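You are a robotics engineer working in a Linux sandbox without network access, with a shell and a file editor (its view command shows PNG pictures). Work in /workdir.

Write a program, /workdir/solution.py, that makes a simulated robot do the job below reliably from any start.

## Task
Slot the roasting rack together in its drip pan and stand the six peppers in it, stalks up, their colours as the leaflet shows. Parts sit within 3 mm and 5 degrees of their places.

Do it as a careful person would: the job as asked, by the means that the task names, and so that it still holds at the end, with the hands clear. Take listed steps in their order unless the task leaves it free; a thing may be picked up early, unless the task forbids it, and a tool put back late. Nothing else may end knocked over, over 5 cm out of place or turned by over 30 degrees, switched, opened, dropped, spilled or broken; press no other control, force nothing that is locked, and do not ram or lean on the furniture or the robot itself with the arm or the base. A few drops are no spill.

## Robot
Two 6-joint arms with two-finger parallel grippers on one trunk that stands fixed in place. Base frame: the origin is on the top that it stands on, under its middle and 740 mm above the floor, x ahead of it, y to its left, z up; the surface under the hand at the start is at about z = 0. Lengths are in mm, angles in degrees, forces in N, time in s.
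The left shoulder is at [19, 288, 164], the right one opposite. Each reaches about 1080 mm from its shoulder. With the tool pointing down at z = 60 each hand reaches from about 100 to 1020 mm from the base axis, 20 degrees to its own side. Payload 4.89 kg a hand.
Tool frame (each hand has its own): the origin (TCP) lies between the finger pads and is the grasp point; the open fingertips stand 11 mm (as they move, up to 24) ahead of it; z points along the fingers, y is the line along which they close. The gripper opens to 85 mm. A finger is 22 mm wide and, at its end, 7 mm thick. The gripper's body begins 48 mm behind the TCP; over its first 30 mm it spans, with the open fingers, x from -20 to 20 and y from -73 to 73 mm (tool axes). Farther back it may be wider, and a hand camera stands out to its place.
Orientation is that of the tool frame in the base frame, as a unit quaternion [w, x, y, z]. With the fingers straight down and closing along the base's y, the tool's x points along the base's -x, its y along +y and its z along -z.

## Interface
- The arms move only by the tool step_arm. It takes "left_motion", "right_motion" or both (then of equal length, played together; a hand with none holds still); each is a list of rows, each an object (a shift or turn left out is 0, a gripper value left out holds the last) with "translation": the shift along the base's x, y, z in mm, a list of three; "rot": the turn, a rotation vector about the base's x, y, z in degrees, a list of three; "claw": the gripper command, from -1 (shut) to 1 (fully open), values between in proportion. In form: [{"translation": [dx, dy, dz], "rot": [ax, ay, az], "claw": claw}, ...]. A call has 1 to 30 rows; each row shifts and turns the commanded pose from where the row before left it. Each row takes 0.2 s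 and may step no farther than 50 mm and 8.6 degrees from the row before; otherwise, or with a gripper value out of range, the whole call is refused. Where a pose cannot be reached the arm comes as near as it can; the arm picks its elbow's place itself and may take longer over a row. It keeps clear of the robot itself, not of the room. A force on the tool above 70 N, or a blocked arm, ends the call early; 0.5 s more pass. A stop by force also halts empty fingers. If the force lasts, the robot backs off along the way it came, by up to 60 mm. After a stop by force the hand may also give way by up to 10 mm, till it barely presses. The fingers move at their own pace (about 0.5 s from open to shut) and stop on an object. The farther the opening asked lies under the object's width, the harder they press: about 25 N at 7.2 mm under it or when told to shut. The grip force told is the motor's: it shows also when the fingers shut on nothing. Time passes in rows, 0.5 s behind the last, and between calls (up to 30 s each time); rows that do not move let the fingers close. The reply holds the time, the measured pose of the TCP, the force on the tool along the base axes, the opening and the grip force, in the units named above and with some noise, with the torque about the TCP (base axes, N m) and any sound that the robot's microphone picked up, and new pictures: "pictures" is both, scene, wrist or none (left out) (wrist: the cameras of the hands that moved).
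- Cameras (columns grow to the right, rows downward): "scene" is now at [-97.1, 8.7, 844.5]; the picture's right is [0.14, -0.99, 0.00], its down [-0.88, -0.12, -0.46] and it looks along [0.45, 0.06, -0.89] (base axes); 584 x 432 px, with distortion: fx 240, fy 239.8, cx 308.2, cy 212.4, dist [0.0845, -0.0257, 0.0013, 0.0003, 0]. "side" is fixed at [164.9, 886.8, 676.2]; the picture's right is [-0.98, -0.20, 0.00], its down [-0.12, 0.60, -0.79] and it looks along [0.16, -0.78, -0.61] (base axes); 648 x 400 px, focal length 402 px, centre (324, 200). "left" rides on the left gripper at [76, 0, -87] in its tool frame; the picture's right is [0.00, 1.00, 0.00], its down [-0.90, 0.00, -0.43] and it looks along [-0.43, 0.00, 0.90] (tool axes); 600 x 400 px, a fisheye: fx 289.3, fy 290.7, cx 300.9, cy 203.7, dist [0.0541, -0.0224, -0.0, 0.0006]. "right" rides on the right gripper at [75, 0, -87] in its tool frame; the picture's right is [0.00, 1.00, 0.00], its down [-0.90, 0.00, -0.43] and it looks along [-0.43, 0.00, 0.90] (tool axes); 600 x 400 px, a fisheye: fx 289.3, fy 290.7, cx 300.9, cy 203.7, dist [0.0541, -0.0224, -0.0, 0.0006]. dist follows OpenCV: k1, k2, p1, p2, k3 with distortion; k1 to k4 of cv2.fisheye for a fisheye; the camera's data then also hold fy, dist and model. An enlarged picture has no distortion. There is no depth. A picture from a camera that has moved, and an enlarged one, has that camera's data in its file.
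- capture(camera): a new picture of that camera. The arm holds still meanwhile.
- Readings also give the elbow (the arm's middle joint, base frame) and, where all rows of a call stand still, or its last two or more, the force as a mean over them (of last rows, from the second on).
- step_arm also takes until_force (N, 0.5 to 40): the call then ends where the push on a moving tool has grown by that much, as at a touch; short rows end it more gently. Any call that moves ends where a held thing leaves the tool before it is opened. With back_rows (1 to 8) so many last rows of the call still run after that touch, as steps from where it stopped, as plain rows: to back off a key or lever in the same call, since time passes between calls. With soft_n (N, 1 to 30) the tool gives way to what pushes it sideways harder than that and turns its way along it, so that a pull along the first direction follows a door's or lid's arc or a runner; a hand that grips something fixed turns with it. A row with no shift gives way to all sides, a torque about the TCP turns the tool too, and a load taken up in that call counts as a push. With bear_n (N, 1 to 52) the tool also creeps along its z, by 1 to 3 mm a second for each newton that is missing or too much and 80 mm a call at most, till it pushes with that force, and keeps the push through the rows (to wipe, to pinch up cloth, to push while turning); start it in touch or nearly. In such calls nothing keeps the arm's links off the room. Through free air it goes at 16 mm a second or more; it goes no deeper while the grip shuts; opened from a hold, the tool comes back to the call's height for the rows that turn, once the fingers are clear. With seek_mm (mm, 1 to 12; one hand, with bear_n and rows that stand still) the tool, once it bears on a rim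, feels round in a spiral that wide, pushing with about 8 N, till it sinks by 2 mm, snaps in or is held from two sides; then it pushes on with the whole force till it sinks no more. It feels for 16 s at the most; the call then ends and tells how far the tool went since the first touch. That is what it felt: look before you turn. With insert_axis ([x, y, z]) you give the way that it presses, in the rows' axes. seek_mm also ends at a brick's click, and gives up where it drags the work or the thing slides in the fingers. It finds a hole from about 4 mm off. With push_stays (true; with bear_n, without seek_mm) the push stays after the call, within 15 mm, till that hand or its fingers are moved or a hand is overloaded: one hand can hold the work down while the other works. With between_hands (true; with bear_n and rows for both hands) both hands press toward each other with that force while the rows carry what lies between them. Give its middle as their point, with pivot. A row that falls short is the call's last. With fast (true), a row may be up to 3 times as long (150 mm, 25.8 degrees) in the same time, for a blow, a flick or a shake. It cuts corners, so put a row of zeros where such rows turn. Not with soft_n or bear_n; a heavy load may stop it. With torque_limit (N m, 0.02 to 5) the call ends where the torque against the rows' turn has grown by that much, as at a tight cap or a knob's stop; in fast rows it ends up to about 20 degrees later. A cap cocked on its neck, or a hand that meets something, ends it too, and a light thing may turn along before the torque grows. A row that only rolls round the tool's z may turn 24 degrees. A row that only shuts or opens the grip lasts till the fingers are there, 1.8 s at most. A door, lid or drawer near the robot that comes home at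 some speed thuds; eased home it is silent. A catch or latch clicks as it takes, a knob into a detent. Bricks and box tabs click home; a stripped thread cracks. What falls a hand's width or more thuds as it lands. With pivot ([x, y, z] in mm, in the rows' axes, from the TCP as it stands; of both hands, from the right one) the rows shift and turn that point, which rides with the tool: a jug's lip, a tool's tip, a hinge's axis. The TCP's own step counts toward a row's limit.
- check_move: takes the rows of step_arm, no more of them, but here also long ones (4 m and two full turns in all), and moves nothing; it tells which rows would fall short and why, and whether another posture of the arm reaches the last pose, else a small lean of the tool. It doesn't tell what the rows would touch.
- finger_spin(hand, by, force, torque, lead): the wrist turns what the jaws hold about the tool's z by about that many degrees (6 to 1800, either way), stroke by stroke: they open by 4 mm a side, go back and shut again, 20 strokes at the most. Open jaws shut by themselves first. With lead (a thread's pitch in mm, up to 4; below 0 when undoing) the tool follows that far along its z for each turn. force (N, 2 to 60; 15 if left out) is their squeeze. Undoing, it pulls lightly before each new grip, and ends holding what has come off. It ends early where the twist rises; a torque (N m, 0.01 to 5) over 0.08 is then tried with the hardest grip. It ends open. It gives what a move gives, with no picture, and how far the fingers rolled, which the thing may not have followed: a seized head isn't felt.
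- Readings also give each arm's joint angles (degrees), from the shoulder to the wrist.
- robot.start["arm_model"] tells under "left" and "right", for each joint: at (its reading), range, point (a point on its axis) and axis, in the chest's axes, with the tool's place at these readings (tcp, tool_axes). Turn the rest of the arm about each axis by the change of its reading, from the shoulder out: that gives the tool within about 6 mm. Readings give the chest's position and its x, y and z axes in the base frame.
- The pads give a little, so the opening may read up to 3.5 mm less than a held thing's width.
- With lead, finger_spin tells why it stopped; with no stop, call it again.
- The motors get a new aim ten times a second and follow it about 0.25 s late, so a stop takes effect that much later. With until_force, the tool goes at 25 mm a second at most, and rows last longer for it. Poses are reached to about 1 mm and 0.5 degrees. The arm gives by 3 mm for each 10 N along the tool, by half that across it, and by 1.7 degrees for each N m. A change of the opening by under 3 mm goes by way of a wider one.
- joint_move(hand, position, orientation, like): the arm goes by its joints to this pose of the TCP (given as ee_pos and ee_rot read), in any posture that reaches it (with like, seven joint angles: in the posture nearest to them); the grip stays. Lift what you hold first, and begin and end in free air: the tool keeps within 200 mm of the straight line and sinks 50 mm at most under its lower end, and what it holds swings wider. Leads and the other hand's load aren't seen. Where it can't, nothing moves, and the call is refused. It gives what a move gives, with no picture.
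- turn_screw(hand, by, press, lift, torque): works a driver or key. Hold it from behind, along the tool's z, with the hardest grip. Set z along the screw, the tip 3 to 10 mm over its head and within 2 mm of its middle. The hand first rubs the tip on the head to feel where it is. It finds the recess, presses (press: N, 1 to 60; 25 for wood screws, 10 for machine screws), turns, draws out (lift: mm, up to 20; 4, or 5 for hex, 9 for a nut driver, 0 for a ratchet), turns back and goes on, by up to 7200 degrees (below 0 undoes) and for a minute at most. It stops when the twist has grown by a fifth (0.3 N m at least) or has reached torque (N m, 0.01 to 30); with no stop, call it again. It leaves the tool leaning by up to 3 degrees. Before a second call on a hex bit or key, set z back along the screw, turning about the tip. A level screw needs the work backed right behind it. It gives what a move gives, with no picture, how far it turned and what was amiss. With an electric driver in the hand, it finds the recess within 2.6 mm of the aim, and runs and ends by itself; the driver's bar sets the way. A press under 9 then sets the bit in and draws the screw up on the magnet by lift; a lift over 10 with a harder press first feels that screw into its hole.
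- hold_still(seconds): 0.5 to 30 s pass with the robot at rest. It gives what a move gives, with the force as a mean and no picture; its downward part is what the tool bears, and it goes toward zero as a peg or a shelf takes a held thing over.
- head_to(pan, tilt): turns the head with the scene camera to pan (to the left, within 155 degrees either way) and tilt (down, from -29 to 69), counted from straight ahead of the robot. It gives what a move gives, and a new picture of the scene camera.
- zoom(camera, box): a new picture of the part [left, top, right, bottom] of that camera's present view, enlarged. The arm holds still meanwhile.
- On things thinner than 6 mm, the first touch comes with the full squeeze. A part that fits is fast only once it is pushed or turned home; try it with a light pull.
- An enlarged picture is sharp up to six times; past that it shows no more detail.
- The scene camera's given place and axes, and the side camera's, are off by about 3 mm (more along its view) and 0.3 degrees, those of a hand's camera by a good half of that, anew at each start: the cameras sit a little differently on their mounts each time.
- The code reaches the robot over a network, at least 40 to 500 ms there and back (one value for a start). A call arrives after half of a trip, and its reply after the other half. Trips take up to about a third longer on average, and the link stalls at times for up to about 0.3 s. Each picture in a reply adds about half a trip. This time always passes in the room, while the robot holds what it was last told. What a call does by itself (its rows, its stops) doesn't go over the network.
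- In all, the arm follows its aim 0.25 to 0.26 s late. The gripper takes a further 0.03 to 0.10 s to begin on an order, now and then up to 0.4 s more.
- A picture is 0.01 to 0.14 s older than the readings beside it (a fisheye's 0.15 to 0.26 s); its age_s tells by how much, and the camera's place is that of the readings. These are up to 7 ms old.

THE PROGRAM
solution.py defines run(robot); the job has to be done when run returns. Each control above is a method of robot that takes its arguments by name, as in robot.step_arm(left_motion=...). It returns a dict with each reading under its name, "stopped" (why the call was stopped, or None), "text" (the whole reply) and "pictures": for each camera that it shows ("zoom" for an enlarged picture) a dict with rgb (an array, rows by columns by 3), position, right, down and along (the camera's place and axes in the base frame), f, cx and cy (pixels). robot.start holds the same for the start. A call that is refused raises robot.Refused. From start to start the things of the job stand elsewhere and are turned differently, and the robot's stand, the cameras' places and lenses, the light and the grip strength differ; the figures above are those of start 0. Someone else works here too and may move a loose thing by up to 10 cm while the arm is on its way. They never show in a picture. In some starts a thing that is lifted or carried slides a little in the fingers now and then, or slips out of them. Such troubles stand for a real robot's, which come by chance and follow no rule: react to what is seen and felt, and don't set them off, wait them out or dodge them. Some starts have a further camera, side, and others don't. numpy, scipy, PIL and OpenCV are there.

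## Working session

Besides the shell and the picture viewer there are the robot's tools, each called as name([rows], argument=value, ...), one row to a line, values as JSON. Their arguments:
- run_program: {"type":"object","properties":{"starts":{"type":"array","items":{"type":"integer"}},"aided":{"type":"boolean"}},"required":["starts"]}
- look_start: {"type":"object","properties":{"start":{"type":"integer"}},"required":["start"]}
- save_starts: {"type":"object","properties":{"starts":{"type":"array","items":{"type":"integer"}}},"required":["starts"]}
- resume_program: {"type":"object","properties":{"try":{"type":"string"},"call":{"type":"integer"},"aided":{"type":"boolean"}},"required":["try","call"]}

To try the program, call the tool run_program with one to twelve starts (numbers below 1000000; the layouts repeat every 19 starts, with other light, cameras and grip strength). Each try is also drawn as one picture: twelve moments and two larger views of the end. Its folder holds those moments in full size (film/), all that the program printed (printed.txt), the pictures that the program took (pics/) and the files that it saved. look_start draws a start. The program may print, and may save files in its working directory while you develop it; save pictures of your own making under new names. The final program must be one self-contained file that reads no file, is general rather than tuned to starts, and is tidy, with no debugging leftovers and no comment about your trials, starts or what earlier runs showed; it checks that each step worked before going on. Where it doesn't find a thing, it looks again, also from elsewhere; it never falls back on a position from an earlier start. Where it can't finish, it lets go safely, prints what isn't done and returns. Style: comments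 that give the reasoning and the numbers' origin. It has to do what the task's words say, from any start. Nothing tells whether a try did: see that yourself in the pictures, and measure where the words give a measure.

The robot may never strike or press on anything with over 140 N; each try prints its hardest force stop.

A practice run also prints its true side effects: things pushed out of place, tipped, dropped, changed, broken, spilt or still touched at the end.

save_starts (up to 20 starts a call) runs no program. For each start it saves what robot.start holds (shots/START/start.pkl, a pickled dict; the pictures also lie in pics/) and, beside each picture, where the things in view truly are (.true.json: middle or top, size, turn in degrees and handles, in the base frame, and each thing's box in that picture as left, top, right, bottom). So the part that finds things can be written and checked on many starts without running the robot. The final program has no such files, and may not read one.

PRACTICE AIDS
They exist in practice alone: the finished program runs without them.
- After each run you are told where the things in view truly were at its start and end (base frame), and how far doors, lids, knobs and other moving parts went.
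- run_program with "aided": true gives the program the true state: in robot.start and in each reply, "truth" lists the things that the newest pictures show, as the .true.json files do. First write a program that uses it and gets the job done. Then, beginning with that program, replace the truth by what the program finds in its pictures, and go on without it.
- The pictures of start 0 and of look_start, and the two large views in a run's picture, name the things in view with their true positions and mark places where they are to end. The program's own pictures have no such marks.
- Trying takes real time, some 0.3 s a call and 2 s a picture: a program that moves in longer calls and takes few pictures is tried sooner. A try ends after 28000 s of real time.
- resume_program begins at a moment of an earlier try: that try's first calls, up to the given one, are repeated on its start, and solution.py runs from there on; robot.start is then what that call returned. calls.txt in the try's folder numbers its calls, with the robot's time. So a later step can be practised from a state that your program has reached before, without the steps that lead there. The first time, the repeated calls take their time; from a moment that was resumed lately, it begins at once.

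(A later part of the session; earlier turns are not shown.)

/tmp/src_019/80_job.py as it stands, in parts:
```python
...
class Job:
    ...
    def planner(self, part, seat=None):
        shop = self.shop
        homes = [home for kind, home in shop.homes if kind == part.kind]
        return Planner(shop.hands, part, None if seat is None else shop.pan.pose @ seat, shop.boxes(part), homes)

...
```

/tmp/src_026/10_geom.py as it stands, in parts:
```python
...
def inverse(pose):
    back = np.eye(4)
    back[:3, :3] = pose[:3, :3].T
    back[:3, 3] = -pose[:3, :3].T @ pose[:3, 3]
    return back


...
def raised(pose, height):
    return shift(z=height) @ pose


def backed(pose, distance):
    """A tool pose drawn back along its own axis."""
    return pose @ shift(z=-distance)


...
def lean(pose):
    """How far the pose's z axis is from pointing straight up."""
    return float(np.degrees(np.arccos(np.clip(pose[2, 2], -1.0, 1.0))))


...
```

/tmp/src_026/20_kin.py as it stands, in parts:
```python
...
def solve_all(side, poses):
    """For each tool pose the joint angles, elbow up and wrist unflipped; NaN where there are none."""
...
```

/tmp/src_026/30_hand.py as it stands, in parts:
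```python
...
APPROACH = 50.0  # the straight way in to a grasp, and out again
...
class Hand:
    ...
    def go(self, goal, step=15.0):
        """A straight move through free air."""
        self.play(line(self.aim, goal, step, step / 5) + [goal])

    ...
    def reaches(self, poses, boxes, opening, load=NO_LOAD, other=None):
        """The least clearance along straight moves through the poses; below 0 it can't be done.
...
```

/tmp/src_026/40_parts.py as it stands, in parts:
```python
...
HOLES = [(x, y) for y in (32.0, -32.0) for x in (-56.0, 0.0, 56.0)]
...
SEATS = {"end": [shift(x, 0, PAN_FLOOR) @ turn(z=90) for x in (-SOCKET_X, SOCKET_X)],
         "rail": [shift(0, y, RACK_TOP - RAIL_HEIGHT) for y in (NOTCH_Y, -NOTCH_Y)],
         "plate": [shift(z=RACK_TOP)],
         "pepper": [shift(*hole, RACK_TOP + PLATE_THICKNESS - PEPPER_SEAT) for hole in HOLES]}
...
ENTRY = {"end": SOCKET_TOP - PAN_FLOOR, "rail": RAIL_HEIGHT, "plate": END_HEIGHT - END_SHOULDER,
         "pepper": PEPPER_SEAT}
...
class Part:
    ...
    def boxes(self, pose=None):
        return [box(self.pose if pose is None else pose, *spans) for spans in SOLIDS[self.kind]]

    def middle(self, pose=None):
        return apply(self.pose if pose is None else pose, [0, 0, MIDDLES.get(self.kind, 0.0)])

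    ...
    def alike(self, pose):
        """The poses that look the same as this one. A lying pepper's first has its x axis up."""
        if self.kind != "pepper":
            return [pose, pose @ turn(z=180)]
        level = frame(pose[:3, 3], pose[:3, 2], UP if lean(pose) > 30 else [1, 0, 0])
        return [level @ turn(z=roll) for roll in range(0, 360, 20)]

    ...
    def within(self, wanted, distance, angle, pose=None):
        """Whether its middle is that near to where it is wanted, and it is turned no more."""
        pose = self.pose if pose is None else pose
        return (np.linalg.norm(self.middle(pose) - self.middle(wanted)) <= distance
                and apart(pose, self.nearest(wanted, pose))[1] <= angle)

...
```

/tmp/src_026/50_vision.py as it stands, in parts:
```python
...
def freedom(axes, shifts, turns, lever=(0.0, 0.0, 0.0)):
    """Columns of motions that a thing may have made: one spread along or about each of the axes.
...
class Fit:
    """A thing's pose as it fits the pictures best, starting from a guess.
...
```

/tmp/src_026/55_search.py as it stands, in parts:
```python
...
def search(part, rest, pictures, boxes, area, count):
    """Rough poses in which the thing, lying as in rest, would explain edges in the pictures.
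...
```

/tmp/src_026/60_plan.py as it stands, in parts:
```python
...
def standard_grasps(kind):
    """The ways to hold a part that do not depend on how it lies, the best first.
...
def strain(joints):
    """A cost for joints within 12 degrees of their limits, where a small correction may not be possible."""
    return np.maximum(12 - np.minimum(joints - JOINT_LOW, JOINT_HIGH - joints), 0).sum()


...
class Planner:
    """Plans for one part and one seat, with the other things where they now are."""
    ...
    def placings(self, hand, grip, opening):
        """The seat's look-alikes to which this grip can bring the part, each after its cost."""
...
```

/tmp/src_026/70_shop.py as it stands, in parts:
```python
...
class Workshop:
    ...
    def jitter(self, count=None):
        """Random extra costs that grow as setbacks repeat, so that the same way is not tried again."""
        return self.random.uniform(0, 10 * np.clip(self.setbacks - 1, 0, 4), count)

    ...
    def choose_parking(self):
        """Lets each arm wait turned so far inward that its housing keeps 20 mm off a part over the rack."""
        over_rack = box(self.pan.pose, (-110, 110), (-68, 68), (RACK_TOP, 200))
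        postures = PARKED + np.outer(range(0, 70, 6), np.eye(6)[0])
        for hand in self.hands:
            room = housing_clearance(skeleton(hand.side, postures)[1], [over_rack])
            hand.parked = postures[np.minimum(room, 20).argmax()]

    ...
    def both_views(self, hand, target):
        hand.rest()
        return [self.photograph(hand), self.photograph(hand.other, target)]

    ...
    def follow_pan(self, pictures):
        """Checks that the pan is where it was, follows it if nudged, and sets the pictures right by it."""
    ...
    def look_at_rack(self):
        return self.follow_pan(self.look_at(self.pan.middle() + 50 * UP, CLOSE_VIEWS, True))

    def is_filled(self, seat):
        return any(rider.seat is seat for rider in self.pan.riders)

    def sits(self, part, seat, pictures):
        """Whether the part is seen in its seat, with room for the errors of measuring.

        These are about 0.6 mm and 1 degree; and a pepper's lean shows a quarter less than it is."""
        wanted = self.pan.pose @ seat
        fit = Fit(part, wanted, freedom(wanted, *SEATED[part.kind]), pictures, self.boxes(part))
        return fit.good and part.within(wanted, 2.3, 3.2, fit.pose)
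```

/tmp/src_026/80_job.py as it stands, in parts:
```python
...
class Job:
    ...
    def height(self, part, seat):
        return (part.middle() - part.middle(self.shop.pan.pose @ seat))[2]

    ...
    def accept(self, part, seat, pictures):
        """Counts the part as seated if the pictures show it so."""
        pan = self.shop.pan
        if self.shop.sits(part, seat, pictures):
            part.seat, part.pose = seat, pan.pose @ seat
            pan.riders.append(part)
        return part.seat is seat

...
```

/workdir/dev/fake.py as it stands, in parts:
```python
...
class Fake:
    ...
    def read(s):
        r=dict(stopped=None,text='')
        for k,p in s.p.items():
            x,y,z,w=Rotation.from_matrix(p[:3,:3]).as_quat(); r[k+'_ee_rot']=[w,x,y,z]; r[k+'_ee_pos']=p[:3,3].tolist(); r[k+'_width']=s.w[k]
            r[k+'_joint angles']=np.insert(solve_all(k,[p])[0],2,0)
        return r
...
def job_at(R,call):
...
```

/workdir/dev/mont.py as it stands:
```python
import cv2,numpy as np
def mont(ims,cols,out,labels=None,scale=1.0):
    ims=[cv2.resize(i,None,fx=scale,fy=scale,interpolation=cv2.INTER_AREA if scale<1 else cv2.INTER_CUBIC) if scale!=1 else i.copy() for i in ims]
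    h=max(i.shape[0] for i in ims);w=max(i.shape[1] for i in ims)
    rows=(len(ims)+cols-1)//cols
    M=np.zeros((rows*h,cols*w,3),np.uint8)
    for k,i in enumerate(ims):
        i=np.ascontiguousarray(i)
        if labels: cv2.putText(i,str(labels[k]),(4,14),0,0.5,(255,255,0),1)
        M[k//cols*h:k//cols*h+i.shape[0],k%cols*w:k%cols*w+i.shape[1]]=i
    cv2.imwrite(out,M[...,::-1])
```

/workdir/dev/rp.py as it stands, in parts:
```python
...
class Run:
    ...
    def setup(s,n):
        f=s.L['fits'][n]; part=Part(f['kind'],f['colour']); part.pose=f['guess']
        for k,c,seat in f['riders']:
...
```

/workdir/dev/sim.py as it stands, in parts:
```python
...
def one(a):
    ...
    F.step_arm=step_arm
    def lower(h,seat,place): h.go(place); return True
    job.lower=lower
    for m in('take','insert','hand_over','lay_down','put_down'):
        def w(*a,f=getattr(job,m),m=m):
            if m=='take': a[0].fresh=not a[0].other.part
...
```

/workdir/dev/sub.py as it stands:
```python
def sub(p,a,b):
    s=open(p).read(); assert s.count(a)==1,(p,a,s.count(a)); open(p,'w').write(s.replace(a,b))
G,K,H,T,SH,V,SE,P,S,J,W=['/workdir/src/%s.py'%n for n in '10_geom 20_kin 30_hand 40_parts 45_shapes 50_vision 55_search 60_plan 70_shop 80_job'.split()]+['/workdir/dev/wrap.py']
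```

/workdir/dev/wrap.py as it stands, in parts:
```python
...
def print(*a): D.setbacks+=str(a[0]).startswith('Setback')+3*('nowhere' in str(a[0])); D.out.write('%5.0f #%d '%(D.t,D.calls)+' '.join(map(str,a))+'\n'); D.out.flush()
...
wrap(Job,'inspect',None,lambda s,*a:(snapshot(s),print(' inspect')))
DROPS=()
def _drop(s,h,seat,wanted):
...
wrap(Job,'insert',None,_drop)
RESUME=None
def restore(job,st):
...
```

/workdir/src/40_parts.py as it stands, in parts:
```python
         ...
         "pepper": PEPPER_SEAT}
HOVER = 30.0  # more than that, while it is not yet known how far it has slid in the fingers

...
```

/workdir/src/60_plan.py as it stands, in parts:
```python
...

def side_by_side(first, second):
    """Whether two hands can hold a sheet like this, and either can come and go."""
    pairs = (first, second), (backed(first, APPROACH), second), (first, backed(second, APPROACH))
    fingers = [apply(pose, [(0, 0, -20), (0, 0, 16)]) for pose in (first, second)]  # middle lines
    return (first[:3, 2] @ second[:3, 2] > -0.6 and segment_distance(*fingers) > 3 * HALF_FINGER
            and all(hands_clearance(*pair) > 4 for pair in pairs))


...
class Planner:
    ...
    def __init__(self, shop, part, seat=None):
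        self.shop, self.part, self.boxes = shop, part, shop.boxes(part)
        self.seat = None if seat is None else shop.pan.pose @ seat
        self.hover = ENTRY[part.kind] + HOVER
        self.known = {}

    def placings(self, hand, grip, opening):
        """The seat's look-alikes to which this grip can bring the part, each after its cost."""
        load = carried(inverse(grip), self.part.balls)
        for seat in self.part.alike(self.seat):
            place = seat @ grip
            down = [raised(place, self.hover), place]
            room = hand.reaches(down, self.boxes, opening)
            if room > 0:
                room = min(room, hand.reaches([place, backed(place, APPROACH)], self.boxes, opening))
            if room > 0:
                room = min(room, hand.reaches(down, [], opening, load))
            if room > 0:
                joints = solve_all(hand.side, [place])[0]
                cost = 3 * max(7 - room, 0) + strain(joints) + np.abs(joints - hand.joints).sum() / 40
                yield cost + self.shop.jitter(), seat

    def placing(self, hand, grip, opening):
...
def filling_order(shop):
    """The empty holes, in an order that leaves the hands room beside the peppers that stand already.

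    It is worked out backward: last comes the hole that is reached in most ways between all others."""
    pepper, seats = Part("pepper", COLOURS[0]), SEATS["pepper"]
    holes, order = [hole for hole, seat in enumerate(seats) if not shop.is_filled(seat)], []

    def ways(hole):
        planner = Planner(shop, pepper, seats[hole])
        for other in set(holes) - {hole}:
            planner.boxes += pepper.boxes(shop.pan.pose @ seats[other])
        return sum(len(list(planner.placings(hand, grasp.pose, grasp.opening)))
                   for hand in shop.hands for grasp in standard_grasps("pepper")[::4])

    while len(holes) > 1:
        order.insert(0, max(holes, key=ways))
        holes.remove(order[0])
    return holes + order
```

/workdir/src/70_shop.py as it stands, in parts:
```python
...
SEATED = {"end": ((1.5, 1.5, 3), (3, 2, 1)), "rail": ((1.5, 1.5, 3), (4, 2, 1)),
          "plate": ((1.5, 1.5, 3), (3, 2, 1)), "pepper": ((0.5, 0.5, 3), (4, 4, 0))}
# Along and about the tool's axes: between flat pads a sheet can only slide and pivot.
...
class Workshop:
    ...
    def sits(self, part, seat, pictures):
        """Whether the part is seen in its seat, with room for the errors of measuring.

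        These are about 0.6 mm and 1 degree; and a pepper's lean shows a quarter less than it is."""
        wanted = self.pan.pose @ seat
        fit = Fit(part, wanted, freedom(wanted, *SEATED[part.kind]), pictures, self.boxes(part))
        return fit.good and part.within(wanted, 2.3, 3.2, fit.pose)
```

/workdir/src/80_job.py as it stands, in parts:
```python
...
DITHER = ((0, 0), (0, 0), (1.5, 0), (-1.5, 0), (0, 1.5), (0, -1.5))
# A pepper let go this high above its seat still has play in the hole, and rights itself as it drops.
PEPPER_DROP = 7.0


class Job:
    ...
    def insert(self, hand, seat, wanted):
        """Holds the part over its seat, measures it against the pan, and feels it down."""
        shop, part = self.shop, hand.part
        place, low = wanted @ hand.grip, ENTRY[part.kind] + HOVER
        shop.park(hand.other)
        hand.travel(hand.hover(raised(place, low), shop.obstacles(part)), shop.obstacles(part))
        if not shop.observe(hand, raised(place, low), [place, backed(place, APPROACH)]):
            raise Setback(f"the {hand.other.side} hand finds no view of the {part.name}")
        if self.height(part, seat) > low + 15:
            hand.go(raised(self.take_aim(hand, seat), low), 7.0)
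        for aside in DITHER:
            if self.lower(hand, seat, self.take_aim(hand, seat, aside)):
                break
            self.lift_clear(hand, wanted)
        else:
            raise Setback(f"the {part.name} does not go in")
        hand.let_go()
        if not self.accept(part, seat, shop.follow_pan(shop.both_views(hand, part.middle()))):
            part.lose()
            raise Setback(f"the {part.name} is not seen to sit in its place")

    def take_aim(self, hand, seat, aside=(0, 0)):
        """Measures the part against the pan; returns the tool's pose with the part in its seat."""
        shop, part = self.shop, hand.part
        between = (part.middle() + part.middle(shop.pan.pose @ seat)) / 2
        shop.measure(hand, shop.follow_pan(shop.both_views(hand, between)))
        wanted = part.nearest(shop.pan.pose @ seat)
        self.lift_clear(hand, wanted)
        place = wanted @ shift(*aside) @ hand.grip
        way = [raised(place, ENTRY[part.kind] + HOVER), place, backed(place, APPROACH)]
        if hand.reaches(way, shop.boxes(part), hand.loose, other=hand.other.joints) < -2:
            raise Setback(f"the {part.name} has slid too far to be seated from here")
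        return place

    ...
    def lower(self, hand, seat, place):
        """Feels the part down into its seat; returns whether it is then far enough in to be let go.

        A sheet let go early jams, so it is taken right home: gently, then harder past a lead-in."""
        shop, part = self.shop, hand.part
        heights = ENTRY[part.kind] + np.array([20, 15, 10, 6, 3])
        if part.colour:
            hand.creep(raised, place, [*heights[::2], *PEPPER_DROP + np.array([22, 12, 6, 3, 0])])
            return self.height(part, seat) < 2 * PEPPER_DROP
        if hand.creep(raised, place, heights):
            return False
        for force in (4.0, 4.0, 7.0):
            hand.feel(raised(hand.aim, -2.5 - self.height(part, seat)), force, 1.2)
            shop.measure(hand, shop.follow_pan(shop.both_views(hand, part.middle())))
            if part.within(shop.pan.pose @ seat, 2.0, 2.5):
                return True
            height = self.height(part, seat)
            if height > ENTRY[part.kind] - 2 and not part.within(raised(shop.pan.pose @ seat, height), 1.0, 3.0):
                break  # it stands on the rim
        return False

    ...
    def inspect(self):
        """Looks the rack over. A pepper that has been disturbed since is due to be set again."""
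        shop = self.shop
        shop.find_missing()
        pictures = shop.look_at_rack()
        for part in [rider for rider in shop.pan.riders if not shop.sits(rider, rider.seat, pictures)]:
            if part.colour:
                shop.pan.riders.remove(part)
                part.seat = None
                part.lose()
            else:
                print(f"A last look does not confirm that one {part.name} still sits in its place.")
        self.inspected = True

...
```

```bash
cd /workdir; cat > /tmp/ln.py <<'E'
import re,glob,collections,numpy as np
D=collections.defaultdict(list)
for f in glob.glob('/workdir/runs/0[12][0-9]_*/log.txt'):
    if int(f.split('/')[3][:3])<19: continue
    L=open(f).read().split('\n')
    for i,l in enumerate(L):
        m=re.search(r'sits \w+ pepper s(\S+) n(\d+) .*lean(\S+)/(\d+)',l)
        if m: D['post' if '==> accept' in L[i+1] else 'insp',int(m[4])].append((float(m[3]),int(m[2])))
for k,v in sorted(D.items()):
    a=np.array(v); print(k,len(a),'lean pct',np.percentile(a[:,0],[0,10,50,90,100]).round(1),'n min',a[:,1].min())
E
python3 /tmp/ln.py; cat src/50_vision.py | sed -n 95,272p
```

```text
('insp', 0) 50 lean pct [0.1 0.3 0.7 1.1 1.4] n min 80.0
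('insp', 1) 120 lean pct [0.1 0.3 0.9 1.6 1.9] n min 76.0
('insp', 2) 20 lean pct [0.3 0.7 1.2 1.6 2. ] n min 84.0
('insp', 3) 4 lean pct [1.3 1.5 2.  2.6 2.7] n min 87.0
('insp', 4) 1 lean pct [2. 2. 2. 2. 2.] n min 111.0
('insp', 5) 2 lean pct [2.5 2.6 3.  3.5 3.6] n min 98.0
('post', 0) 44 lean pct [0.1 0.3 1.  1.5 1.6] n min 52.0
('post', 1) 121 lean pct [0.1 0.4 1.  1.8 2.4] n min 38.0
('post', 2) 21 lean pct [0.3 0.3 1.3 2.  3.1] n min 42.0
('post', 3) 5 lean pct [1.  1.2 1.8 2.8 3.1] n min 54.0
('post', 4) 3 lean pct [0.7 0.7 0.9 1.5 1.7] n min 28.0
('post', 5) 6 lean pct [2.4 2.4 3.3 3.7 3.8] n min 55.0
        if member.colour:  # a pepper hides none of its outline, but that is lost against dark fingers
            seen &= ~behind_balls(picture.eye, points + 25 * unit(points - picture.eye), picture.robot_balls)
        for own in member.boxes(at) * (not member.colour):  # these hide only what does not lie on them
            seen[seen] = ~hidden(picture.eye, points[seen], [own]) | (box_distance(points[seen], [own]) < 2.5)
        pieces.append((points[seen], direction[seen], out[seen], tinted[seen], np.tile(member.tint, (seen.sum(), 1))))
    return map(np.concatenate, zip(*pieces))


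def find_edges(picture, part, pose, boxes, reach):
    """Looks for edges across the thing's contour, up to reach mm to either side.

    For each contour point: how far a small motion of the thing (a shift and a turn about its
    middle, along the base's axes) takes it across its edge, the distances to the six best edges
    there, and how well each of them fits (0 to 1). Distances are in mm at the point."""
    points, direction, out, tinted, tints = visible_contour(picture, part, pose, boxes)
    if not len(points):
        return np.zeros((0, 6)), np.zeros((0, 6)), np.zeros((0, 6)), np.zeros(0), tinted
    across = unit(np.cross(points - picture.eye, direction))
    across *= np.where((across * out).sum(1) < 0, -1, 1)[:, None]
    pixels = picture.project(points)
    tangent = picture.project(points + direction) - pixels
    normal = unit(tangent) @ [[0, 1], [-1, 0]]
    scale = ((picture.project(points + across) - pixels) * normal).sum(1)  # pixels for 1 mm
    normal, scale = normal * np.sign(scale)[:, None], np.abs(scale)
    steps = np.arange(-int(reach * np.median(scale)) - 5, int(reach * np.median(scale)) + 6)
    places = (pixels[:, None, None] + steps[:, None, None] * normal[:, None, None]
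              + np.array([-1.2, 0.0, 1.2])[:, None] * tangent[:, None, None])
    light = sample(picture.light, places).mean(2)
    level = (ndimage.maximum_filter1d(light, 9, 1) + ndimage.minimum_filter1d(light, 9, 1)) / 2 + 0.003
    slope = np.gradient(light, axis=1) * 255 / GAMMA * level ** (1 / GAMMA - 1)  # in pixel values
    strength = np.linalg.norm(slope, axis=2)
    fall = np.maximum(-(slope * tints[:, None]).sum(2), 0.0)
    strength = np.where(tinted[:, None], 0.3 * strength + fall, strength)
    low, middle, high = strength[:, :-2], strength[:, 1:-1], strength[:, 2:]
    # Grain and shading change by up to some 4 levels a pixel; an edge also stands out from them.
    sharp = np.maximum(middle - ndimage.uniform_filter1d(ndimage.minimum_filter1d(middle, 7), 3), 0)
    weight = sharp ** 2 / (sharp ** 2 + 4.0 ** 2) * (middle >= low) * (middle > high)
    weight *= np.where(tinted[:, None], 0.35 + 0.65 * fall[:, 1:-1] / (fall[:, 1:-1] + 2.0), 0.7)
    place = steps[1:-1] + 0.5 * (high - low) / np.maximum(2 * middle - low - high, 1e-3)
    best = np.argsort(-weight, 1)[:, :6]
    lever = np.radians(np.cross(points - part.middle(pose), across))
    return (np.hstack([across, lever]), np.take_along_axis(place, best, 1) / scale[:, None],
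            np.take_along_axis(weight, best, 1), 1 / scale, tinted)


def nudged(part, pose, motion):
    """The pose after a shift and a turn about the thing's middle."""
    return shift(*motion[:3]) @ about(part.middle(pose), turn(*motion[3:])) @ pose


def freedom(axes, shifts, turns, lever=(0.0, 0.0, 0.0)):
    """Columns of motions that a thing may have made: one spread along or about each of the axes.

    lever leads from the point that it turns about to its middle."""
    columns = np.kron(np.eye(2), axes[:3, :3]) * np.concatenate([shifts, turns])
    columns[:3] += np.radians(np.cross(columns[3:].T, lever)).T
    return columns[:, np.abs(columns).sum(0) > 0]


def best_match(levers, places, weights, width, random):
    """The motion, in spreads, that lays most contour points on edges: a search that narrows."""
    cell = width / 2
    grid = np.arange(-np.abs(places[weights > 0]).max(initial=1) - 4 * width, 0, cell)
    grid = np.arange(-len(grid), len(grid) + 1) * cell
    stiffness = levers.T @ levers / len(levers)
    size, rows = levers.shape[1], np.arange(len(levers)) * len(grid)
    crowd = random.normal(size=(2000, size)) * random.uniform(0, 1, (2000, 1)) ** 0.5
    for blur in width * np.array([2.5, 1.8, 1.3, 1.0, 1.0]):
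        table = (weights[..., None] * np.exp(-0.5 * ((grid - places[..., None]) / blur) ** 2)).max(1)
        # Where edges lie thick, meeting one says little.
        table -= ndimage.uniform_filter1d(table, 2 * int(5 * blur / cell) + 1)
        cells = np.clip((crowd @ levers.T - grid[0]) / cell + 0.5, 0, len(grid) - 1).astype(int)
        score = table.ravel()[cells + rows].sum(1) - 0.5 * (crowd ** 2).sum(1)
        elite = crowd[np.argsort(-score)[:60]]
        spread = np.linalg.cholesky(np.linalg.inv(stiffness / blur ** 2 + 4 * np.eye(size)))
        steps = random.normal(size=(900, size)) * random.uniform(0.1, 1, (900, 1)) @ spread.T
        crowd = np.vstack([elite, np.repeat(elite, 15, 0) + steps])
    return elite[0]


def camera_effect(picture, middle):
    """How a thing seems to move when the camera shifts along and turns about its own axes."""
    axes = picture.pose[:3, :3]
    swing = np.radians(np.cross(axes.T, middle - picture.eye)).T
    return -np.block([[axes, swing], [0 * axes, axes]])


class Fit:
    """A thing's pose as it fits the pictures best, starting from a guess.

    seen: how many points of its contour are in view; support: the share that lies on edges."""

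    def __init__(self, part, guess, free, pictures, boxes):
        random = np.random.default_rng(0)
        self.pose, self.support, self.seen, self.errors = guess, 0.0, 0, np.zeros((len(pictures), 6))
        if not pictures:
            return
        radius = max(np.linalg.norm(half) for _, half in part.boxes(guess))
        reach = min(2.5 * (np.abs(free[:3]).max() + np.radians(np.abs(free[3:]).max()) * radius / 2), 35)
        # The unknowns, in spreads: the thing's motions, then each picture's own error.
        own = free.shape[1]
        total = np.zeros(own + 6 * len(pictures))
        for stage in range(4):
            found = [find_edges(p, part, self.pose, boxes, reach if stage < 2 else 2.5) for p in pictures]
            levers, places, weights, pixel, tinted = map(np.concatenate, zip(*found))
            if len(levers) < 12:
                return
            width = np.hypot(0.35, 0.6 * pixel)  # the shapes are good to about a third of a mm
            moves = np.hstack([levers @ free, linalg.block_diag(*[
                edges[0] @ camera_effect(p, part.middle(self.pose)) * p.slack
                for p, edges in zip(pictures, found)])])
            places = places + (moves[:, :own] @ total[:own])[:, None]  # counted from the guess
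            before = total[:own].copy()
            if stage < 2:
                pick = slice(None, None, 1 + len(levers) // 400)
                total[:own] = best_match(moves[pick, :own], places[pick], weights[pick],
                                         max(np.median(width), reach / 30), random)
                total[own:] = 0.0
            for widen in (2.0, 1.5, 1.0, 1.0, 1.0):
                match = weights * np.exp(-0.5 * ((places - (moves @ total)[:, None]) / (widen * width[:, None])) ** 2)
                place, match = places[np.arange(len(places)), match.argmax(1)], match.max(1)
                trust = match / width ** 2 / 4  # neighbours share their errors: four count as one
                normal = moves.T * trust @ moves + np.eye(len(total))
                total = np.linalg.solve(normal, moves.T @ (trust * place))
            self.pose = nudged(part, self.pose, free @ (total[:own] - before))
        self.seen = len(match)
        # Edges without a tint to go by weigh 0.7 at best, and are met by chance more often.
        self.support = np.average(match / np.where(tinted, 1.0, 0.7), weights=np.where(tinted, 1.0, 0.4))
        self.errors = total[own:].reshape(-1, 6)
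        self.information = levers.T * trust @ levers
        self.pull = levers.T @ (trust * (place - moves[:, :own] @ total[:own]))

    @property
    def good(self):
        return self.support > LIKELY and self.seen > 30

    def align(self, pictures):
        """Takes the errors that the fit found out of its pictures, for measuring against the thing."""
        for picture, error in zip(pictures, self.errors * [p.slack for p in pictures]):
            picture.pose = picture.pose @ shift(*error[:3]) @ turn(*error[3:])
            picture.slack = picture.slack / 2


def refit_along(part, fit, pictures, boxes):
    """A rail's long edges fit wherever it lies along them, so its ends get a search of their own."""
    if part.kind != "rail":
        return fit
    again = Fit(part, fit.pose, freedom(fit.pose, (14, 0.2, 0.3), (0.2, 0.2, 0.1)), pictures, boxes)
    return again if again.support > fit.support + 0.02 else fit


def calibrate(pan, views, boxes):
    """Corrects the hand cameras' poses, and the pan's, so that all views of the pan agree.

    views: each camera's pictures. Returns the corrections and the fewest views that any rests on."""
    # The pan may lie anywhere on the table; a hand camera sits off by some 2 mm and 0.2 degrees.
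    spreads = np.array([30.0, 30.0, 10.0] + [2.0, 2.0, 2.0, 0.2, 0.2, 0.2] * len(views))
    total, mounts = np.zeros(len(spreads)), [np.eye(4) for _ in views]
    for slack in (4.0, 1.5, 1.0):
        normal, pull, used = np.diag(spreads ** -2), -total / spreads ** 2, [0] * len(views)
        for k, pictures in enumerate(views):
            for picture in pictures:
                picture.correct(mounts[k])
                fit = Fit(pan, pan.pose, freedom(pan.pose, [slack] * 3, [0.4, 0.4, slack / 3]), [picture], boxes)
                if fit.support < 0.5:
                    continue
                seen = np.concatenate([pan.middle(fit.pose) - pan.middle(), difference(pan.pose, fit.pose)[1]])
                effect = np.zeros((6, len(spreads)))
                effect[[0, 1, 5], [0, 1, 2]] = 1
                effect[:, 3 + 6 * k:9 + 6 * k] = camera_effect(picture, pan.middle())
                normal += effect.T @ fit.information @ effect
                pull += effect.T @ (fit.information @ seen + fit.pull)
                used[k] += 1
        step = np.linalg.solve(normal, pull)
        total += step
        pan.move_to(moved(pan.pose, [step[0], step[1], 0.0], step[2] * UP))
        mounts = [shift(*error[:3]) @ turn(*error[3:]) for error in total[3:].reshape(-1, 6)]
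    return mounts, min(used)
```

```bash
cd /workdir; sed -n 20,45p dev/rp.py | cut -c1-220; cat src/45_shapes.py | sed -n 1,147p | grep -n -i -A32 'def pepper' | head -70; sed -n 60,96p src/50_vision.py
```

```text
    def setup(s,n):
        f=s.L['fits'][n]; part=Part(f['kind'],f['colour']); part.pose=f['guess']
        for k,c,seat in f['riders']:
            q=Part(k,c); q.seat=seat; part.riders.append(q)
        part.move_to(f['guess'])
        return f,part,[s.pic(*a) for a in f['pics']]
    def refit(s,n):
        f,part,pics=s.setup(n); return Fit(part,f['guess'],f['free'],pics,f['boxes'])
def draw(pic,part,pose,boxes=(),scale=1.0,gamma=0.8,crop=True):
    im=np.clip(255*(pic.rgb/255)**gamma,0,255).astype(np.uint8); im=cv2.resize(im,None,fx=scale,fy=scale,interpolation=cv2.INTER_CUBIC)
    p,d,o,t,_=visible_contour(pic,part,pose,boxes)
    if not len(p): return im
    lev,places,w,pix,t=find_edges(pic,part,pose,boxes,2.5)
    m=(w*np.exp(-.5*(places/np.hypot(.5,.6*pix)[:,None])**2)).max(1)/np.where(t,1,.7)
    uv=(pic.project(p)+.5)*scale-.5
    for (u,v),tt,mm in zip(uv,t,m): cv2.circle(im,(int(u*16),int(v*16)),18 if tt else 12,(0,255,0) if mm>.45 else (255,0,0) if tt else (255,0,255),-1,cv2.LINE_AA,4)
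    if crop:
        a=np.maximum(uv.min(0)-25,0).astype(int); b=(uv.max(0)+25).astype(int); im=im[a[1]:b[1],a[0]:b[0]]
    return im
def row(ims,h=None):
    h=h or max(i.shape[0] for i in ims)
    return np.hstack([cv2.resize(i,(int(i.shape[1]*h/i.shape[0]),h),interpolation=cv2.INTER_AREA if i.shape[0]>h else cv2.INTER_CUBIC) for i in ims])
def stack(rows):
    w=max(r.shape[1] for r in rows); return np.vstack([np.pad(r,((0,0),(0,w-r.shape[1]),(0,0))) for r in rows])
def save(im,name='/tmp/o.png'): Image.fromarray(im).save(name)
def showfits(R,ns,h=420,redo=False):
67:def pepper_outline(eye):
68-    """A point every 2 mm round a pepper as the eye sees it, and the way out of it there.
69-
70-    A pepper is convex, so this is the hull of its skin in perspective. The calyx is left out."""
71-    middle = PEPPER_SKIN.mean(0)
72-    view = frame(eye, middle - eye, np.roll(middle - eye, 1) * [1, -1, 1] + [0, 1e-3, 0])
73-    seen = apply(inverse(view), PEPPER_SKIN)
74-    flat = seen[:, :2] / seen[:, 2:] * np.linalg.norm(middle - eye)
75-    hull = cv2.convexHull(np.float32(flat), returnPoints=False).ravel()
76-    hull = np.append(hull, hull[0])
77-    way = np.append(0, np.cumsum(np.linalg.norm(np.diff(flat[hull], axis=0), axis=1)))
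78-    marks = np.linspace(0, way[-1], int(way[-1] / 2), endpoint=False)
79-    points = np.column_stack([np.interp(marks, way, values) for values in PEPPER_SKIN[hull].T])
80-    out = unit(np.cross(np.roll(points, -1, 0) - np.roll(points, 1, 0), points - eye))
81-    out *= np.sign(((points - middle) * out).sum())
82-    return points[points[:, 2] < 74], out[points[:, 2] < 74]
83-
84-
85-def rim_skin():
86-    """Samples of the upper, outer quarter of the pan's rolled rim: point and normal."""
87-    rows = []
88-    for point, direction in along_outline(rounded(123.1, 83.1, 10.2), 6.0):
89-        for angle in np.radians(np.arange(-5, 90, 5)):
90-            normal = np.cross(direction, UP) * np.cos(angle) + UP * np.sin(angle)
91-            rows.append((point + 11.3 * UP + 2.0 * normal, normal))
92-    return np.array(rows)
93-
94-
95-def rim_outline(eye):
96-    """The samples of the pan's rim that the eye sees aslant, and the way out of it there."""
97-    points, out = RIM_SKIN.transpose(1, 0, 2)
98-    aslant = np.abs((out * unit(eye - points)).sum(1)) < np.sin(RING[1] / 2)
99-    return points[aslant], out[aslant]
        flat = (pixels - self.centre) / self.focal
        angle = np.interp(np.linalg.norm(flat, axis=-1), self.radii, self.angles)[..., None]
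        return np.concatenate([unit(flat) * np.sin(angle), np.cos(angle)], -1) @ self.pose[:3, :3].T

    def on_plane(self, pixels, height):
        """Where the rays through the pixels meet a level plane."""
        rays = self.rays(pixels)
        return self.eye + rays * ((height - self.eye[2]) / np.minimum(rays[..., 2], -1e-3))[..., None]

    def shows(self, points, boxes):
        """Which points lie in the picture, hidden neither by the robot nor by the boxes."""
        pixels = self.project(points)
        size = np.array(self.rgb.shape[1::-1])
        seen = np.all((pixels > 4) & (pixels < size - 5), 1)
        seen &= unit(points - self.eye) @ self.pose[:3, 2] > np.cos(np.radians(56))
        seen[seen] = ~behind_balls(self.eye, points[seen], self.robot_balls)
        seen[seen] = ~hidden(self.eye, points[seen], [(pose, half - 0.5) for pose, half in boxes])
        return seen


def behind_balls(eye, points, balls):
    centres, reach = balls[:, :3] - eye, np.linalg.norm(points - eye, axis=1)[:, None]
    along = unit(points - eye) @ centres.T
    nearest = np.clip(along, 0, reach)
    return ((centres ** 2).sum(1) - 2 * nearest * along + nearest ** 2 < (balls[:, 3] + 0.5) ** 2).any(1)


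def visible_contour(picture, part, pose, boxes):
    """The contour of a thing and of what sits in it, as far as the picture shows it."""
    members, pieces = [(part, pose)] + [(rider, pose @ rider.seat) for rider in part.riders], []
    for member, at in members:
        points, direction, out, tinted = contour(member.kind, at, picture.eye)
        others = [solid for other, there in members if other is not member for solid in other.boxes(there)]
        seen = picture.shows(points, boxes + others)
        seen &= np.linalg.norm(np.cross(unit(points - picture.eye), direction), axis=1) > 0.3
        if member.colour:  # a pepper hides none of its outline, but that is lost against dark fingers
            seen &= ~behind_balls(picture.eye, points + 25 * unit(points - picture.eye), picture.robot_balls)
```

```bash
cd /workdir; pkill -f sim.py; cut -c1-260 /tmp/sim.txt | grep -cE '<|FAIL|Trace'; cat > /tmp/ln2.py <<'E'
exec(open('/workdir/dev/rp.py').read().split("if __name__")[0])
import re,collections,multiprocessing as mp
def one(d):
    R=Run(os.path.basename(d)); L=open(d+'/log.txt').read().split('\n'); out=[]
    for i,l in enumerate(L):
        m=re.search(r'fit(\d+) sits \w+ pepper s(\S+) n(\d+) .*lean(\S+)/(\d+)',l)
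        if not m or (int(m[5])<2 and int(m[1])%3): continue
        f,part,pics=R.setup(int(m[1])); g=f['guess']; r=[]
        for sh,tu in ((0.5,4),(0.5,10),(1.0,10),(0.3,10)):
            fit=Fit(part,g,freedom(g,(sh,sh,3),(tu,tu,0)),pics,f['boxes']); r.append(lean(fit.pose))
        out.append(('post' if len(pics)==2 else 'insp',int(m[5]),r,os.path.basename(d),int(m[1])))
    return out
A=sum(mp.Pool(2).map(one,sorted(glob.glob('/workdir/runs/02[06]_*')+glob.glob('/workdir/runs/019_*'))),[])
D=collections.defaultdict(list)
for k,t,r,*_ in A: D[k,t].append(r)
for k,v in sorted(D.items()):
    a=np.array(v); print(k,len(a),*[np.percentile(a[:,j],[0,50,90,100]).round(1) for j in range(a.shape[1])])
print([(k,t,np.round(r,1).tolist(),d,n) for k,t,r,d,n in A if t>=4])
E
time python3 /tmp/ln2.py
```

```text
0
('insp', 0) 19 [0.2 0.8 1.2 1.3] [0.3 1.  1.4 1.5] [0.5 1.9 2.4 2.7] [0.1 0.6 1.3 1.4]
('insp', 1) 37 [0.1 0.8 1.6 1.9] [0.1 0.9 1.9 2.3] [0.3 1.4 2.8 3.6] [0.2 1.  1.6 2.1]
('insp', 2) 20 [0.3 1.1 1.6 2. ] [0.3 1.4 2.  2.3] [0.2 2.1 3.2 3.6] [0.7 1.3 1.8 1.9]
('insp', 3) 4 [1.3 2.1 2.3 2.3] [1.4 2.4 2.7 2.7] [1.1 2.7 3.8 3.9] [1.5 2.5 2.6 2.6]
('insp', 4) 2 [1.7 1.9 2.  2. ] [2.  2.2 2.3 2.3] [2.1 2.8 3.4 3.6] [1.7 1.9 2.  2. ]
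('insp', 5) 4 [3.2 3.7 3.8 3.8] [3.9 4.3 4.5 4.5] [3.8 5.6 5.7 5.8] [3.6 3.9 4.1 4.2]
('post', 0) 15 [0.2 0.7 1.6 1.9] [0.3 0.9 2.1 2.4] [0.6 1.3 1.9 2.1] [0.2 0.8 2.1 2.7]
('post', 1) 39 [0.1 1.1 1.7 2.4] [0.1 1.3 2.2 3.3] [0.1 1.4 2.2 3. ] [0.2 1.2 2.3 3.3]
('post', 2) 21 [0.3 1.3 2.  3.1] [0.3 1.5 2.4 4.4] [0.5 1.7 2.9 4.7] [0.1 1.4 2.8 4.9]
('post', 3) 5 [1.4 1.7 2.7 3.1] [1.6 2.  3.6 4.2] [2.  2.3 2.7 2.7] [1.4 1.9 4.  4.8]
('post', 4) 2 [0.7 1.3 1.8 1.9] [1.1 1.7 2.1 2.2] [1.2 1.6 2.  2.1] [1.2 1.8 2.2 2.3]
('post', 5) 4 [2.4 2.9 3.4 3.4] [3.  3.5 4.  4.1] [4.1 4.2 4.9 5.2] [2.5 3.3 4.  4. ]
[('post', 5, [3.3, 4.1, 5.2, 3.9], '019_start103', 134), ('insp', 5, [3.7, 4.4, 5.5, 4.2], '019_start103', 179), ('post', 4, [1.9, 2.2, 2.1, 2.3], '019_start111', 185), ('post', 5, [2.4, 3.0, 4.2, 2.5], '020_start126', 197), ('post', 4, [0.7, 1.1, 1.2, 1.2], '026_start127', 178), ('insp', 4, [1.7, 2.0, 2.1, 2.0], '026_start127', 198), ('insp', 4, [2.0, 2.3, 3.6, 1.7], '026_start127', 223), ('post', 5, [3.4, 4.0, 4.3, 4.0], '026_start132', 168), ('insp', 5, [3.2, 3.9, 3.8, 3.8], '026_start132', 191), ('post', 5, [2.5, 3.1, 4.1, 2.7], '026_start145', 155), ('insp', 5, [3.6, 4.3, 5.6, 3.6], '026_start145', 203), ('insp', 5, [3.8, 4.5, 5.8, 4.0], '026_start145', 224)]
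real	1m36.654s
user	3m5.641s
sys	0m2.009s
```

```bash
cd /workdir; cat > /tmp/az.py <<'E'
exec(open('/workdir/dev/fake.py').read())
for r,call in (('026_start132',340),('026_start127',405),('026_start145',300),('020_start113',395),('026_start138',410),('026_start137',410)):
    R=Run(r); st=[x for x in R.L['states'] if x['call']<=call+25 and x['hands'][0][1] is None and x['hands'][1][1] is None][-1]
    job,F=job_at(R,st['call']); s=job.shop; s.choose_parking()
    held=[p for p in s.pieces if p.colour=='yellow' and p.seat is None][0]
    print(r,st['call'],'filled',[k for k,x in enumerate(SEATS['pepper']) if s.is_filled(x)])
    for hole in (1,4):
        if s.is_filled(SEATS['pepper'][hole]): continue
        pl=Planner(s,held,SEATS['pepper'][hole]); sg=np.sign(HOLES[hole][1])
        for h in s.hands:
            for g in standard_grasps('pepper')[::2]:
                o=[]
                for seat in held.alike(pl.seat):
                    place=seat@g.pose; room=h.reaches([raised(place,pl.hover),place,backed(place,APPROACH)],pl.boxes,39.5)
                    z=(inverse(s.pan.pose)@place)[:3,2]*sg
                    if room>0: o.append('%d:%.1f'%(np.degrees(np.arctan2(-z[1],-z[0])),room))
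                if o: print('  ',hole,h.side[0],'c%.0f'%g.cost,*o)
E
python3 /tmp/az.py
```

```text
026_start132 335 filled [0]
   1 l c0 0:1.6 19:0.3 39:2.0
   1 l c5 39:2.7
   1 r c0 0:1.6 19:0.3 39:2.0 99:3.9
   4 l c0 179:1.6 19:0.3 79:3.9 99:3.9 119:3.9 139:2.1 159:0.3
   4 l c5 79:3.5 99:3.5 119:3.5 139:2.7
   4 l c10 99:3.6 119:3.6
   4 r c0 179:1.6 39:2.0 79:3.9 99:3.9 119:3.9 139:2.1 159:0.3
   4 r c5 79:3.5 99:3.5 119:3.5 139:2.7
   4 r c10 119:3.6
026_start127 402 filled [0, 3, 4]
   1 l c0 176:1.2 -83:0.9 -3:0.4 16:0.3 36:1.5 56:3.9
   1 l c5 16:0.6 36:2.1
   1 r c0 176:1.2 -83:0.9 -3:0.4 16:0.3 36:1.5 56:3.9
   1 r c5 16:0.6 36:2.1
026_start145 296 filled []
   1 l c0 160:0.3 -99:0.1
   1 r c0 0:1.5 -99:0.1
   1 r c5 0:1.2
   4 l c0 160:0.3 60:3.9 80:3.9 100:3.9 120:3.9 140:2.0
   4 l c5 160:0.6 100:3.5 120:3.5 140:2.6
   4 l c10 100:3.6 120:3.6 140:3.5
   4 r c0 160:0.3 -179:1.4 80:3.9 100:3.9 120:3.9 140:2.0
   4 r c5 160:0.6 -179:0.7 100:3.5 120:3.5 140:2.6
   4 r c10 120:3.6 140:3.5
020_start113 387 filled []
   1 l c0 0:1.6 19:0.3 39:2.1
   1 l c5 39:2.7
   1 r c0 0:1.6 19:0.3 39:2.1 99:3.9
   4 l c0 179:1.6 19:0.3 79:3.9 99:3.9 119:3.9 139:2.1 159:0.3
   4 l c5 79:3.5 99:3.5 119:3.5 139:2.7
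   4 l c10 99:3.6 119:3.6
   4 r c0 179:1.6 39:2.1 79:3.9 99:3.9 119:3.9 139:2.1 159:0.3
   4 r c5 79:3.5 99:3.5 119:3.5 139:2.7
   4 r c10 119:3.6
026_start138 406 filled [0, 3, 4]
   1 l c0 86:2.2 106:2.0 6:0.8 26:0.6 46:3.3 66:3.9
   1 l c5 6:0.9 26:1.0
   1 r c0 86:3.4 106:2.0 6:0.8 26:0.6 46:3.3 66:3.9
   1 r c5 6:0.9 26:1.0
   1 r c10 26:1.5
026_start137 405 filled [0, 1, 3]
   4 l c0 -99:0.1 100:3.9 120:3.9 160:0.3 -179:1.4
   4 l c5 160:0.6 -179:0.6
   4 r c0 -99:0.1 0:0.6 120:3.9 160:0.3 -179:1.4
   4 r c5 160:0.6 -179:0.6
```

```bash
cd /workdir; cat > /tmp/e.py <<'E'
exec(open('/workdir/dev/sub.py').read())
sub(T,'''HOVER = 30.0 ''','''# How far above its seat it is let go. A pepper then still has play in its hole, and rights itself.
DROP = {"end": 0.0, "rail": 0.0, "plate": 0.0, "pepper": 7.0}
HOVER = 30.0 ''')
sub(T,"# more than that, while it","# more than ENTRY, while it")
sub(J,'''# A pepper let go this high above its seat still has play in the hole, and rights itself as it drops.
PEPPER_DROP = 7.0
''','')
sub(J,'''*PEPPER_DROP + np.array([22, 12, 6, 3, 0])])
            return self.height(part, seat) < 2 * PEPPER_DROP''','''*DROP["pepper"] + np.array([22, 12, 6, 3, 0])])
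            return self.height(part, seat) < 2 * DROP["pepper"]''')
sub(J,'''        way = [raised(place, ENTRY[part.kind] + HOVER), place, backed(place, APPROACH)]
        if hand.reaches(way, shop.boxes(part), hand.loose, other=hand.other.joints) < -2:
''','''        if hand.reaches(way_in(part, place), shop.boxes(part), hand.loose, other=hand.other.joints) < -1:
''')
sub(J,'''        if not self.accept(part, seat, shop.follow_pan(shop.both_views(hand, part.middle()))):
''','''        if not (self.accept(part, seat, shop.follow_pan(shop.both_views(hand, part.middle())))
                or self.accept(part, seat, shop.look_at_rack())):
''')
sub(J,'''        """Looks the rack over. A pepper that has been disturbed since is due to be set again."""
''','''        """Looks the rack over. A pepper that has been disturbed since is due to be set again.

        The plate hides the sheets that it rests on, and speaks for them."""
''')
sub(J,'''        for part in [rider for rider in shop.pan.riders if not shop.sits(rider, rider.seat, pictures)]:
            if part.colour:
''','''        for part in [rider for rider in shop.pan.riders if rider.kind in ("plate", "pepper")]:
            if shop.sits(part, part.seat, pictures):
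                continue
            if part.colour:
''')
sub(J,'''print(f"A last look does not confirm that one {part.name} still sits in its place.")''','''print("A last look does not confirm that the plate still sits in its place.")''')
sub(P,'''def side_by_side(''','''def way_in(part, place):
    """The tool's poses from over a seat down to where the part is let go, and back out from there."""
    release = raised(place, DROP[part.kind])
    return [raised(place, ENTRY[part.kind] + HOVER), release, backed(release, APPROACH)]


def side_by_side(''')
sub(P,'''        self.hover = ENTRY[part.kind] + HOVER
''','')
sub(P,'''        """The seat's look-alikes to which this grip can bring the part, each after its cost."""
''','''        """The seat's look-alikes to which this grip can bring the part, each after its cost.

        With less than 3 mm of room, the errors may add up to an opening finger nudging the rack."""
''')
sub(P,'''            place = seat @ grip
            down = [raised(place, self.hover), place]
            room = hand.reaches(down, self.boxes, opening)
            if room > 0:
                room = min(room, hand.reaches([place, backed(place, APPROACH)], self.boxes, opening))
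            if room > 0:
                room = min(room, hand.reaches(down, [], opening, load))
            if room > 0:
                joints = solve_all(hand.side, [place])[0]
                cost = 3 * max(7 - room, 0) + strain(joints) + np.abs(joints - hand.joints).sum() / 40
                yield cost + self.shop.jitter(), seat
''','''            way = way_in(self.part, seat @ grip)
            room = hand.reaches(way[1:2], self.boxes, opening)
            if room > 0:
                room = min(hand.reaches(way, self.boxes, opening), hand.reaches(way[:2], [], opening, load))
            if room > 0:
                joints = solve_all(hand.side, way[1:2])[0]
                cramped = 3 * max(7 - room, 0) + 15 * max(3 - room, 0) + strain(joints)
                yield cramped + np.abs(joints - hand.joints).sum() / 40 + self.shop.jitter(), seat
''')
sub(P,'''last comes the hole that is reached in most ways between all others."""''','''last comes the hole that is reached in most good ways between all others."""''')
sub(P,'''        return sum(len(list(planner.placings(hand, grasp.pose, grasp.opening)))
                   for hand in shop.hands for grasp in standard_grasps("pepper")[::4])
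''','''        return sum(np.exp(-cost / 20) for hand in shop.hands for grasp in standard_grasps("pepper")[::4]
                   for cost, _ in planner.placings(hand, grasp.pose, grasp.opening))
''')
sub(S,'"pepper": ((0.5, 0.5, 3), (4, 4, 0))}','"pepper": ((0.4, 0.4, 3), (8, 8, 0))}')
sub(S,"part.within(wanted, 2.3, 3.2, fit.pose)","part.within(wanted, 2.3, 2.9, fit.pose)")
s=open(W).read(); a=s.index('DROPS=()'); b=s.index('RESUME=None'); s=s[:a]+s[b:]; open(W,'w').write(s)
sub('/workdir/dev/sim.py',"    def lower(h,seat,place): h.go(place); return True","""    def lower(h,seat,place):
        z=(inverse(s.pan.pose)@place)[:3,2]*np.sign(seat[1,3] or 1)
        out.append('r%.1f'%h.reaches(way_in(h.part,place),s.boxes(h.part),h.loose,other=h.other.joints)+('a%d'%np.degrees(np.arctan2(-z[1],-z[0])) if h.part.colour and seat[0,3]==0 else ''))
        h.go(raised(place,DROP[h.part.kind])); return True""")
E
python3 /tmp/e.py; (time timeout 575 python3 dev/sim.py 0 1 026_start132 026_start145 026_start127 026_start138) 2>&1 | cut -c1-500
```

```text
start132 |e Tl10 Il r9.4 |e Tl0 Il r22.6 |r Tr8 Ir r36.9 |r Tl61 Hl@[380 400 140] Tr8 Ir r27.6 |p Tl0 Il r16.5 order[1, 0, 3, 4, 2, 5][24s] | Tl0 Il r5.0a-80 | Tl0 Il r10.8 | Tr0 Ir r8.4 | Tl10 Il r7.9a79 | Tr10 Lr Tl0 Il r10.8 | Tl0 Il r10.8 park 18 gap 16 rail in l/l housing cpu 185
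start145 |e Tl0 Il r13.6 |e Tr0 Ir r21.0 |r Tr37 Ir r6.4 |r Tl61 Hl@[380 400 140] Tr8 Ir r22.6 |p Tl0 Il r16.6 order[1, 0, 3, 2, 4, 5][21s] | Tl0 Il r5.1a-99 | Tl0 Il r10.8 | Tr0 Ir r8.3 | Tr10 Lr Tl0 Il r8.2 | Tl10 Il r10.3a100 | Tl0 Il r10.8 park 48 gap 16 rail in l/l housing cpu 160
start127 |e Tr0 Ir r10.4 |e Tr0 Ir r28.5 |r Tr8 Ir r31.1 |r Tl61 Hl@[380 400 140] Tr8 Ir r10.7 |p Tl0 Il r10.6 order[1, 0, 4, 3, 2, 5][24s] | Tl0 Il r5.8a56 | Tl0 Il r9.8 | Tl10 Il r3.9a136 | Tr4 Ir r8.8 | Tr10 Ir r7.6 | Tl0 Il r10.8 park -12 gap 16 rail in l/l housing cpu 187
start138 |e Tr0 Ir r18.1 |e Tr0 Ir r21.1 |r Tr8 Ir r19.7 |r Tl60 Hl@[380 400 140] Tr13 Ir r27.6 |p Tl0 Il r8.8 order[4, 3, 1, 0, 5, 2][24s] | Tl0 Il r7.4a106 | Tr4 Ir r8.6 | Tl10 Il r3.8a146 | Tl0 Il r8.0 | Tl0 Il r10.8 | Tr10 Ir r1.1 park 0 gap 16 rail in l/l housing cpu 171

real	6m15.104s
user	11m42.882s
sys	0m2.674s
```

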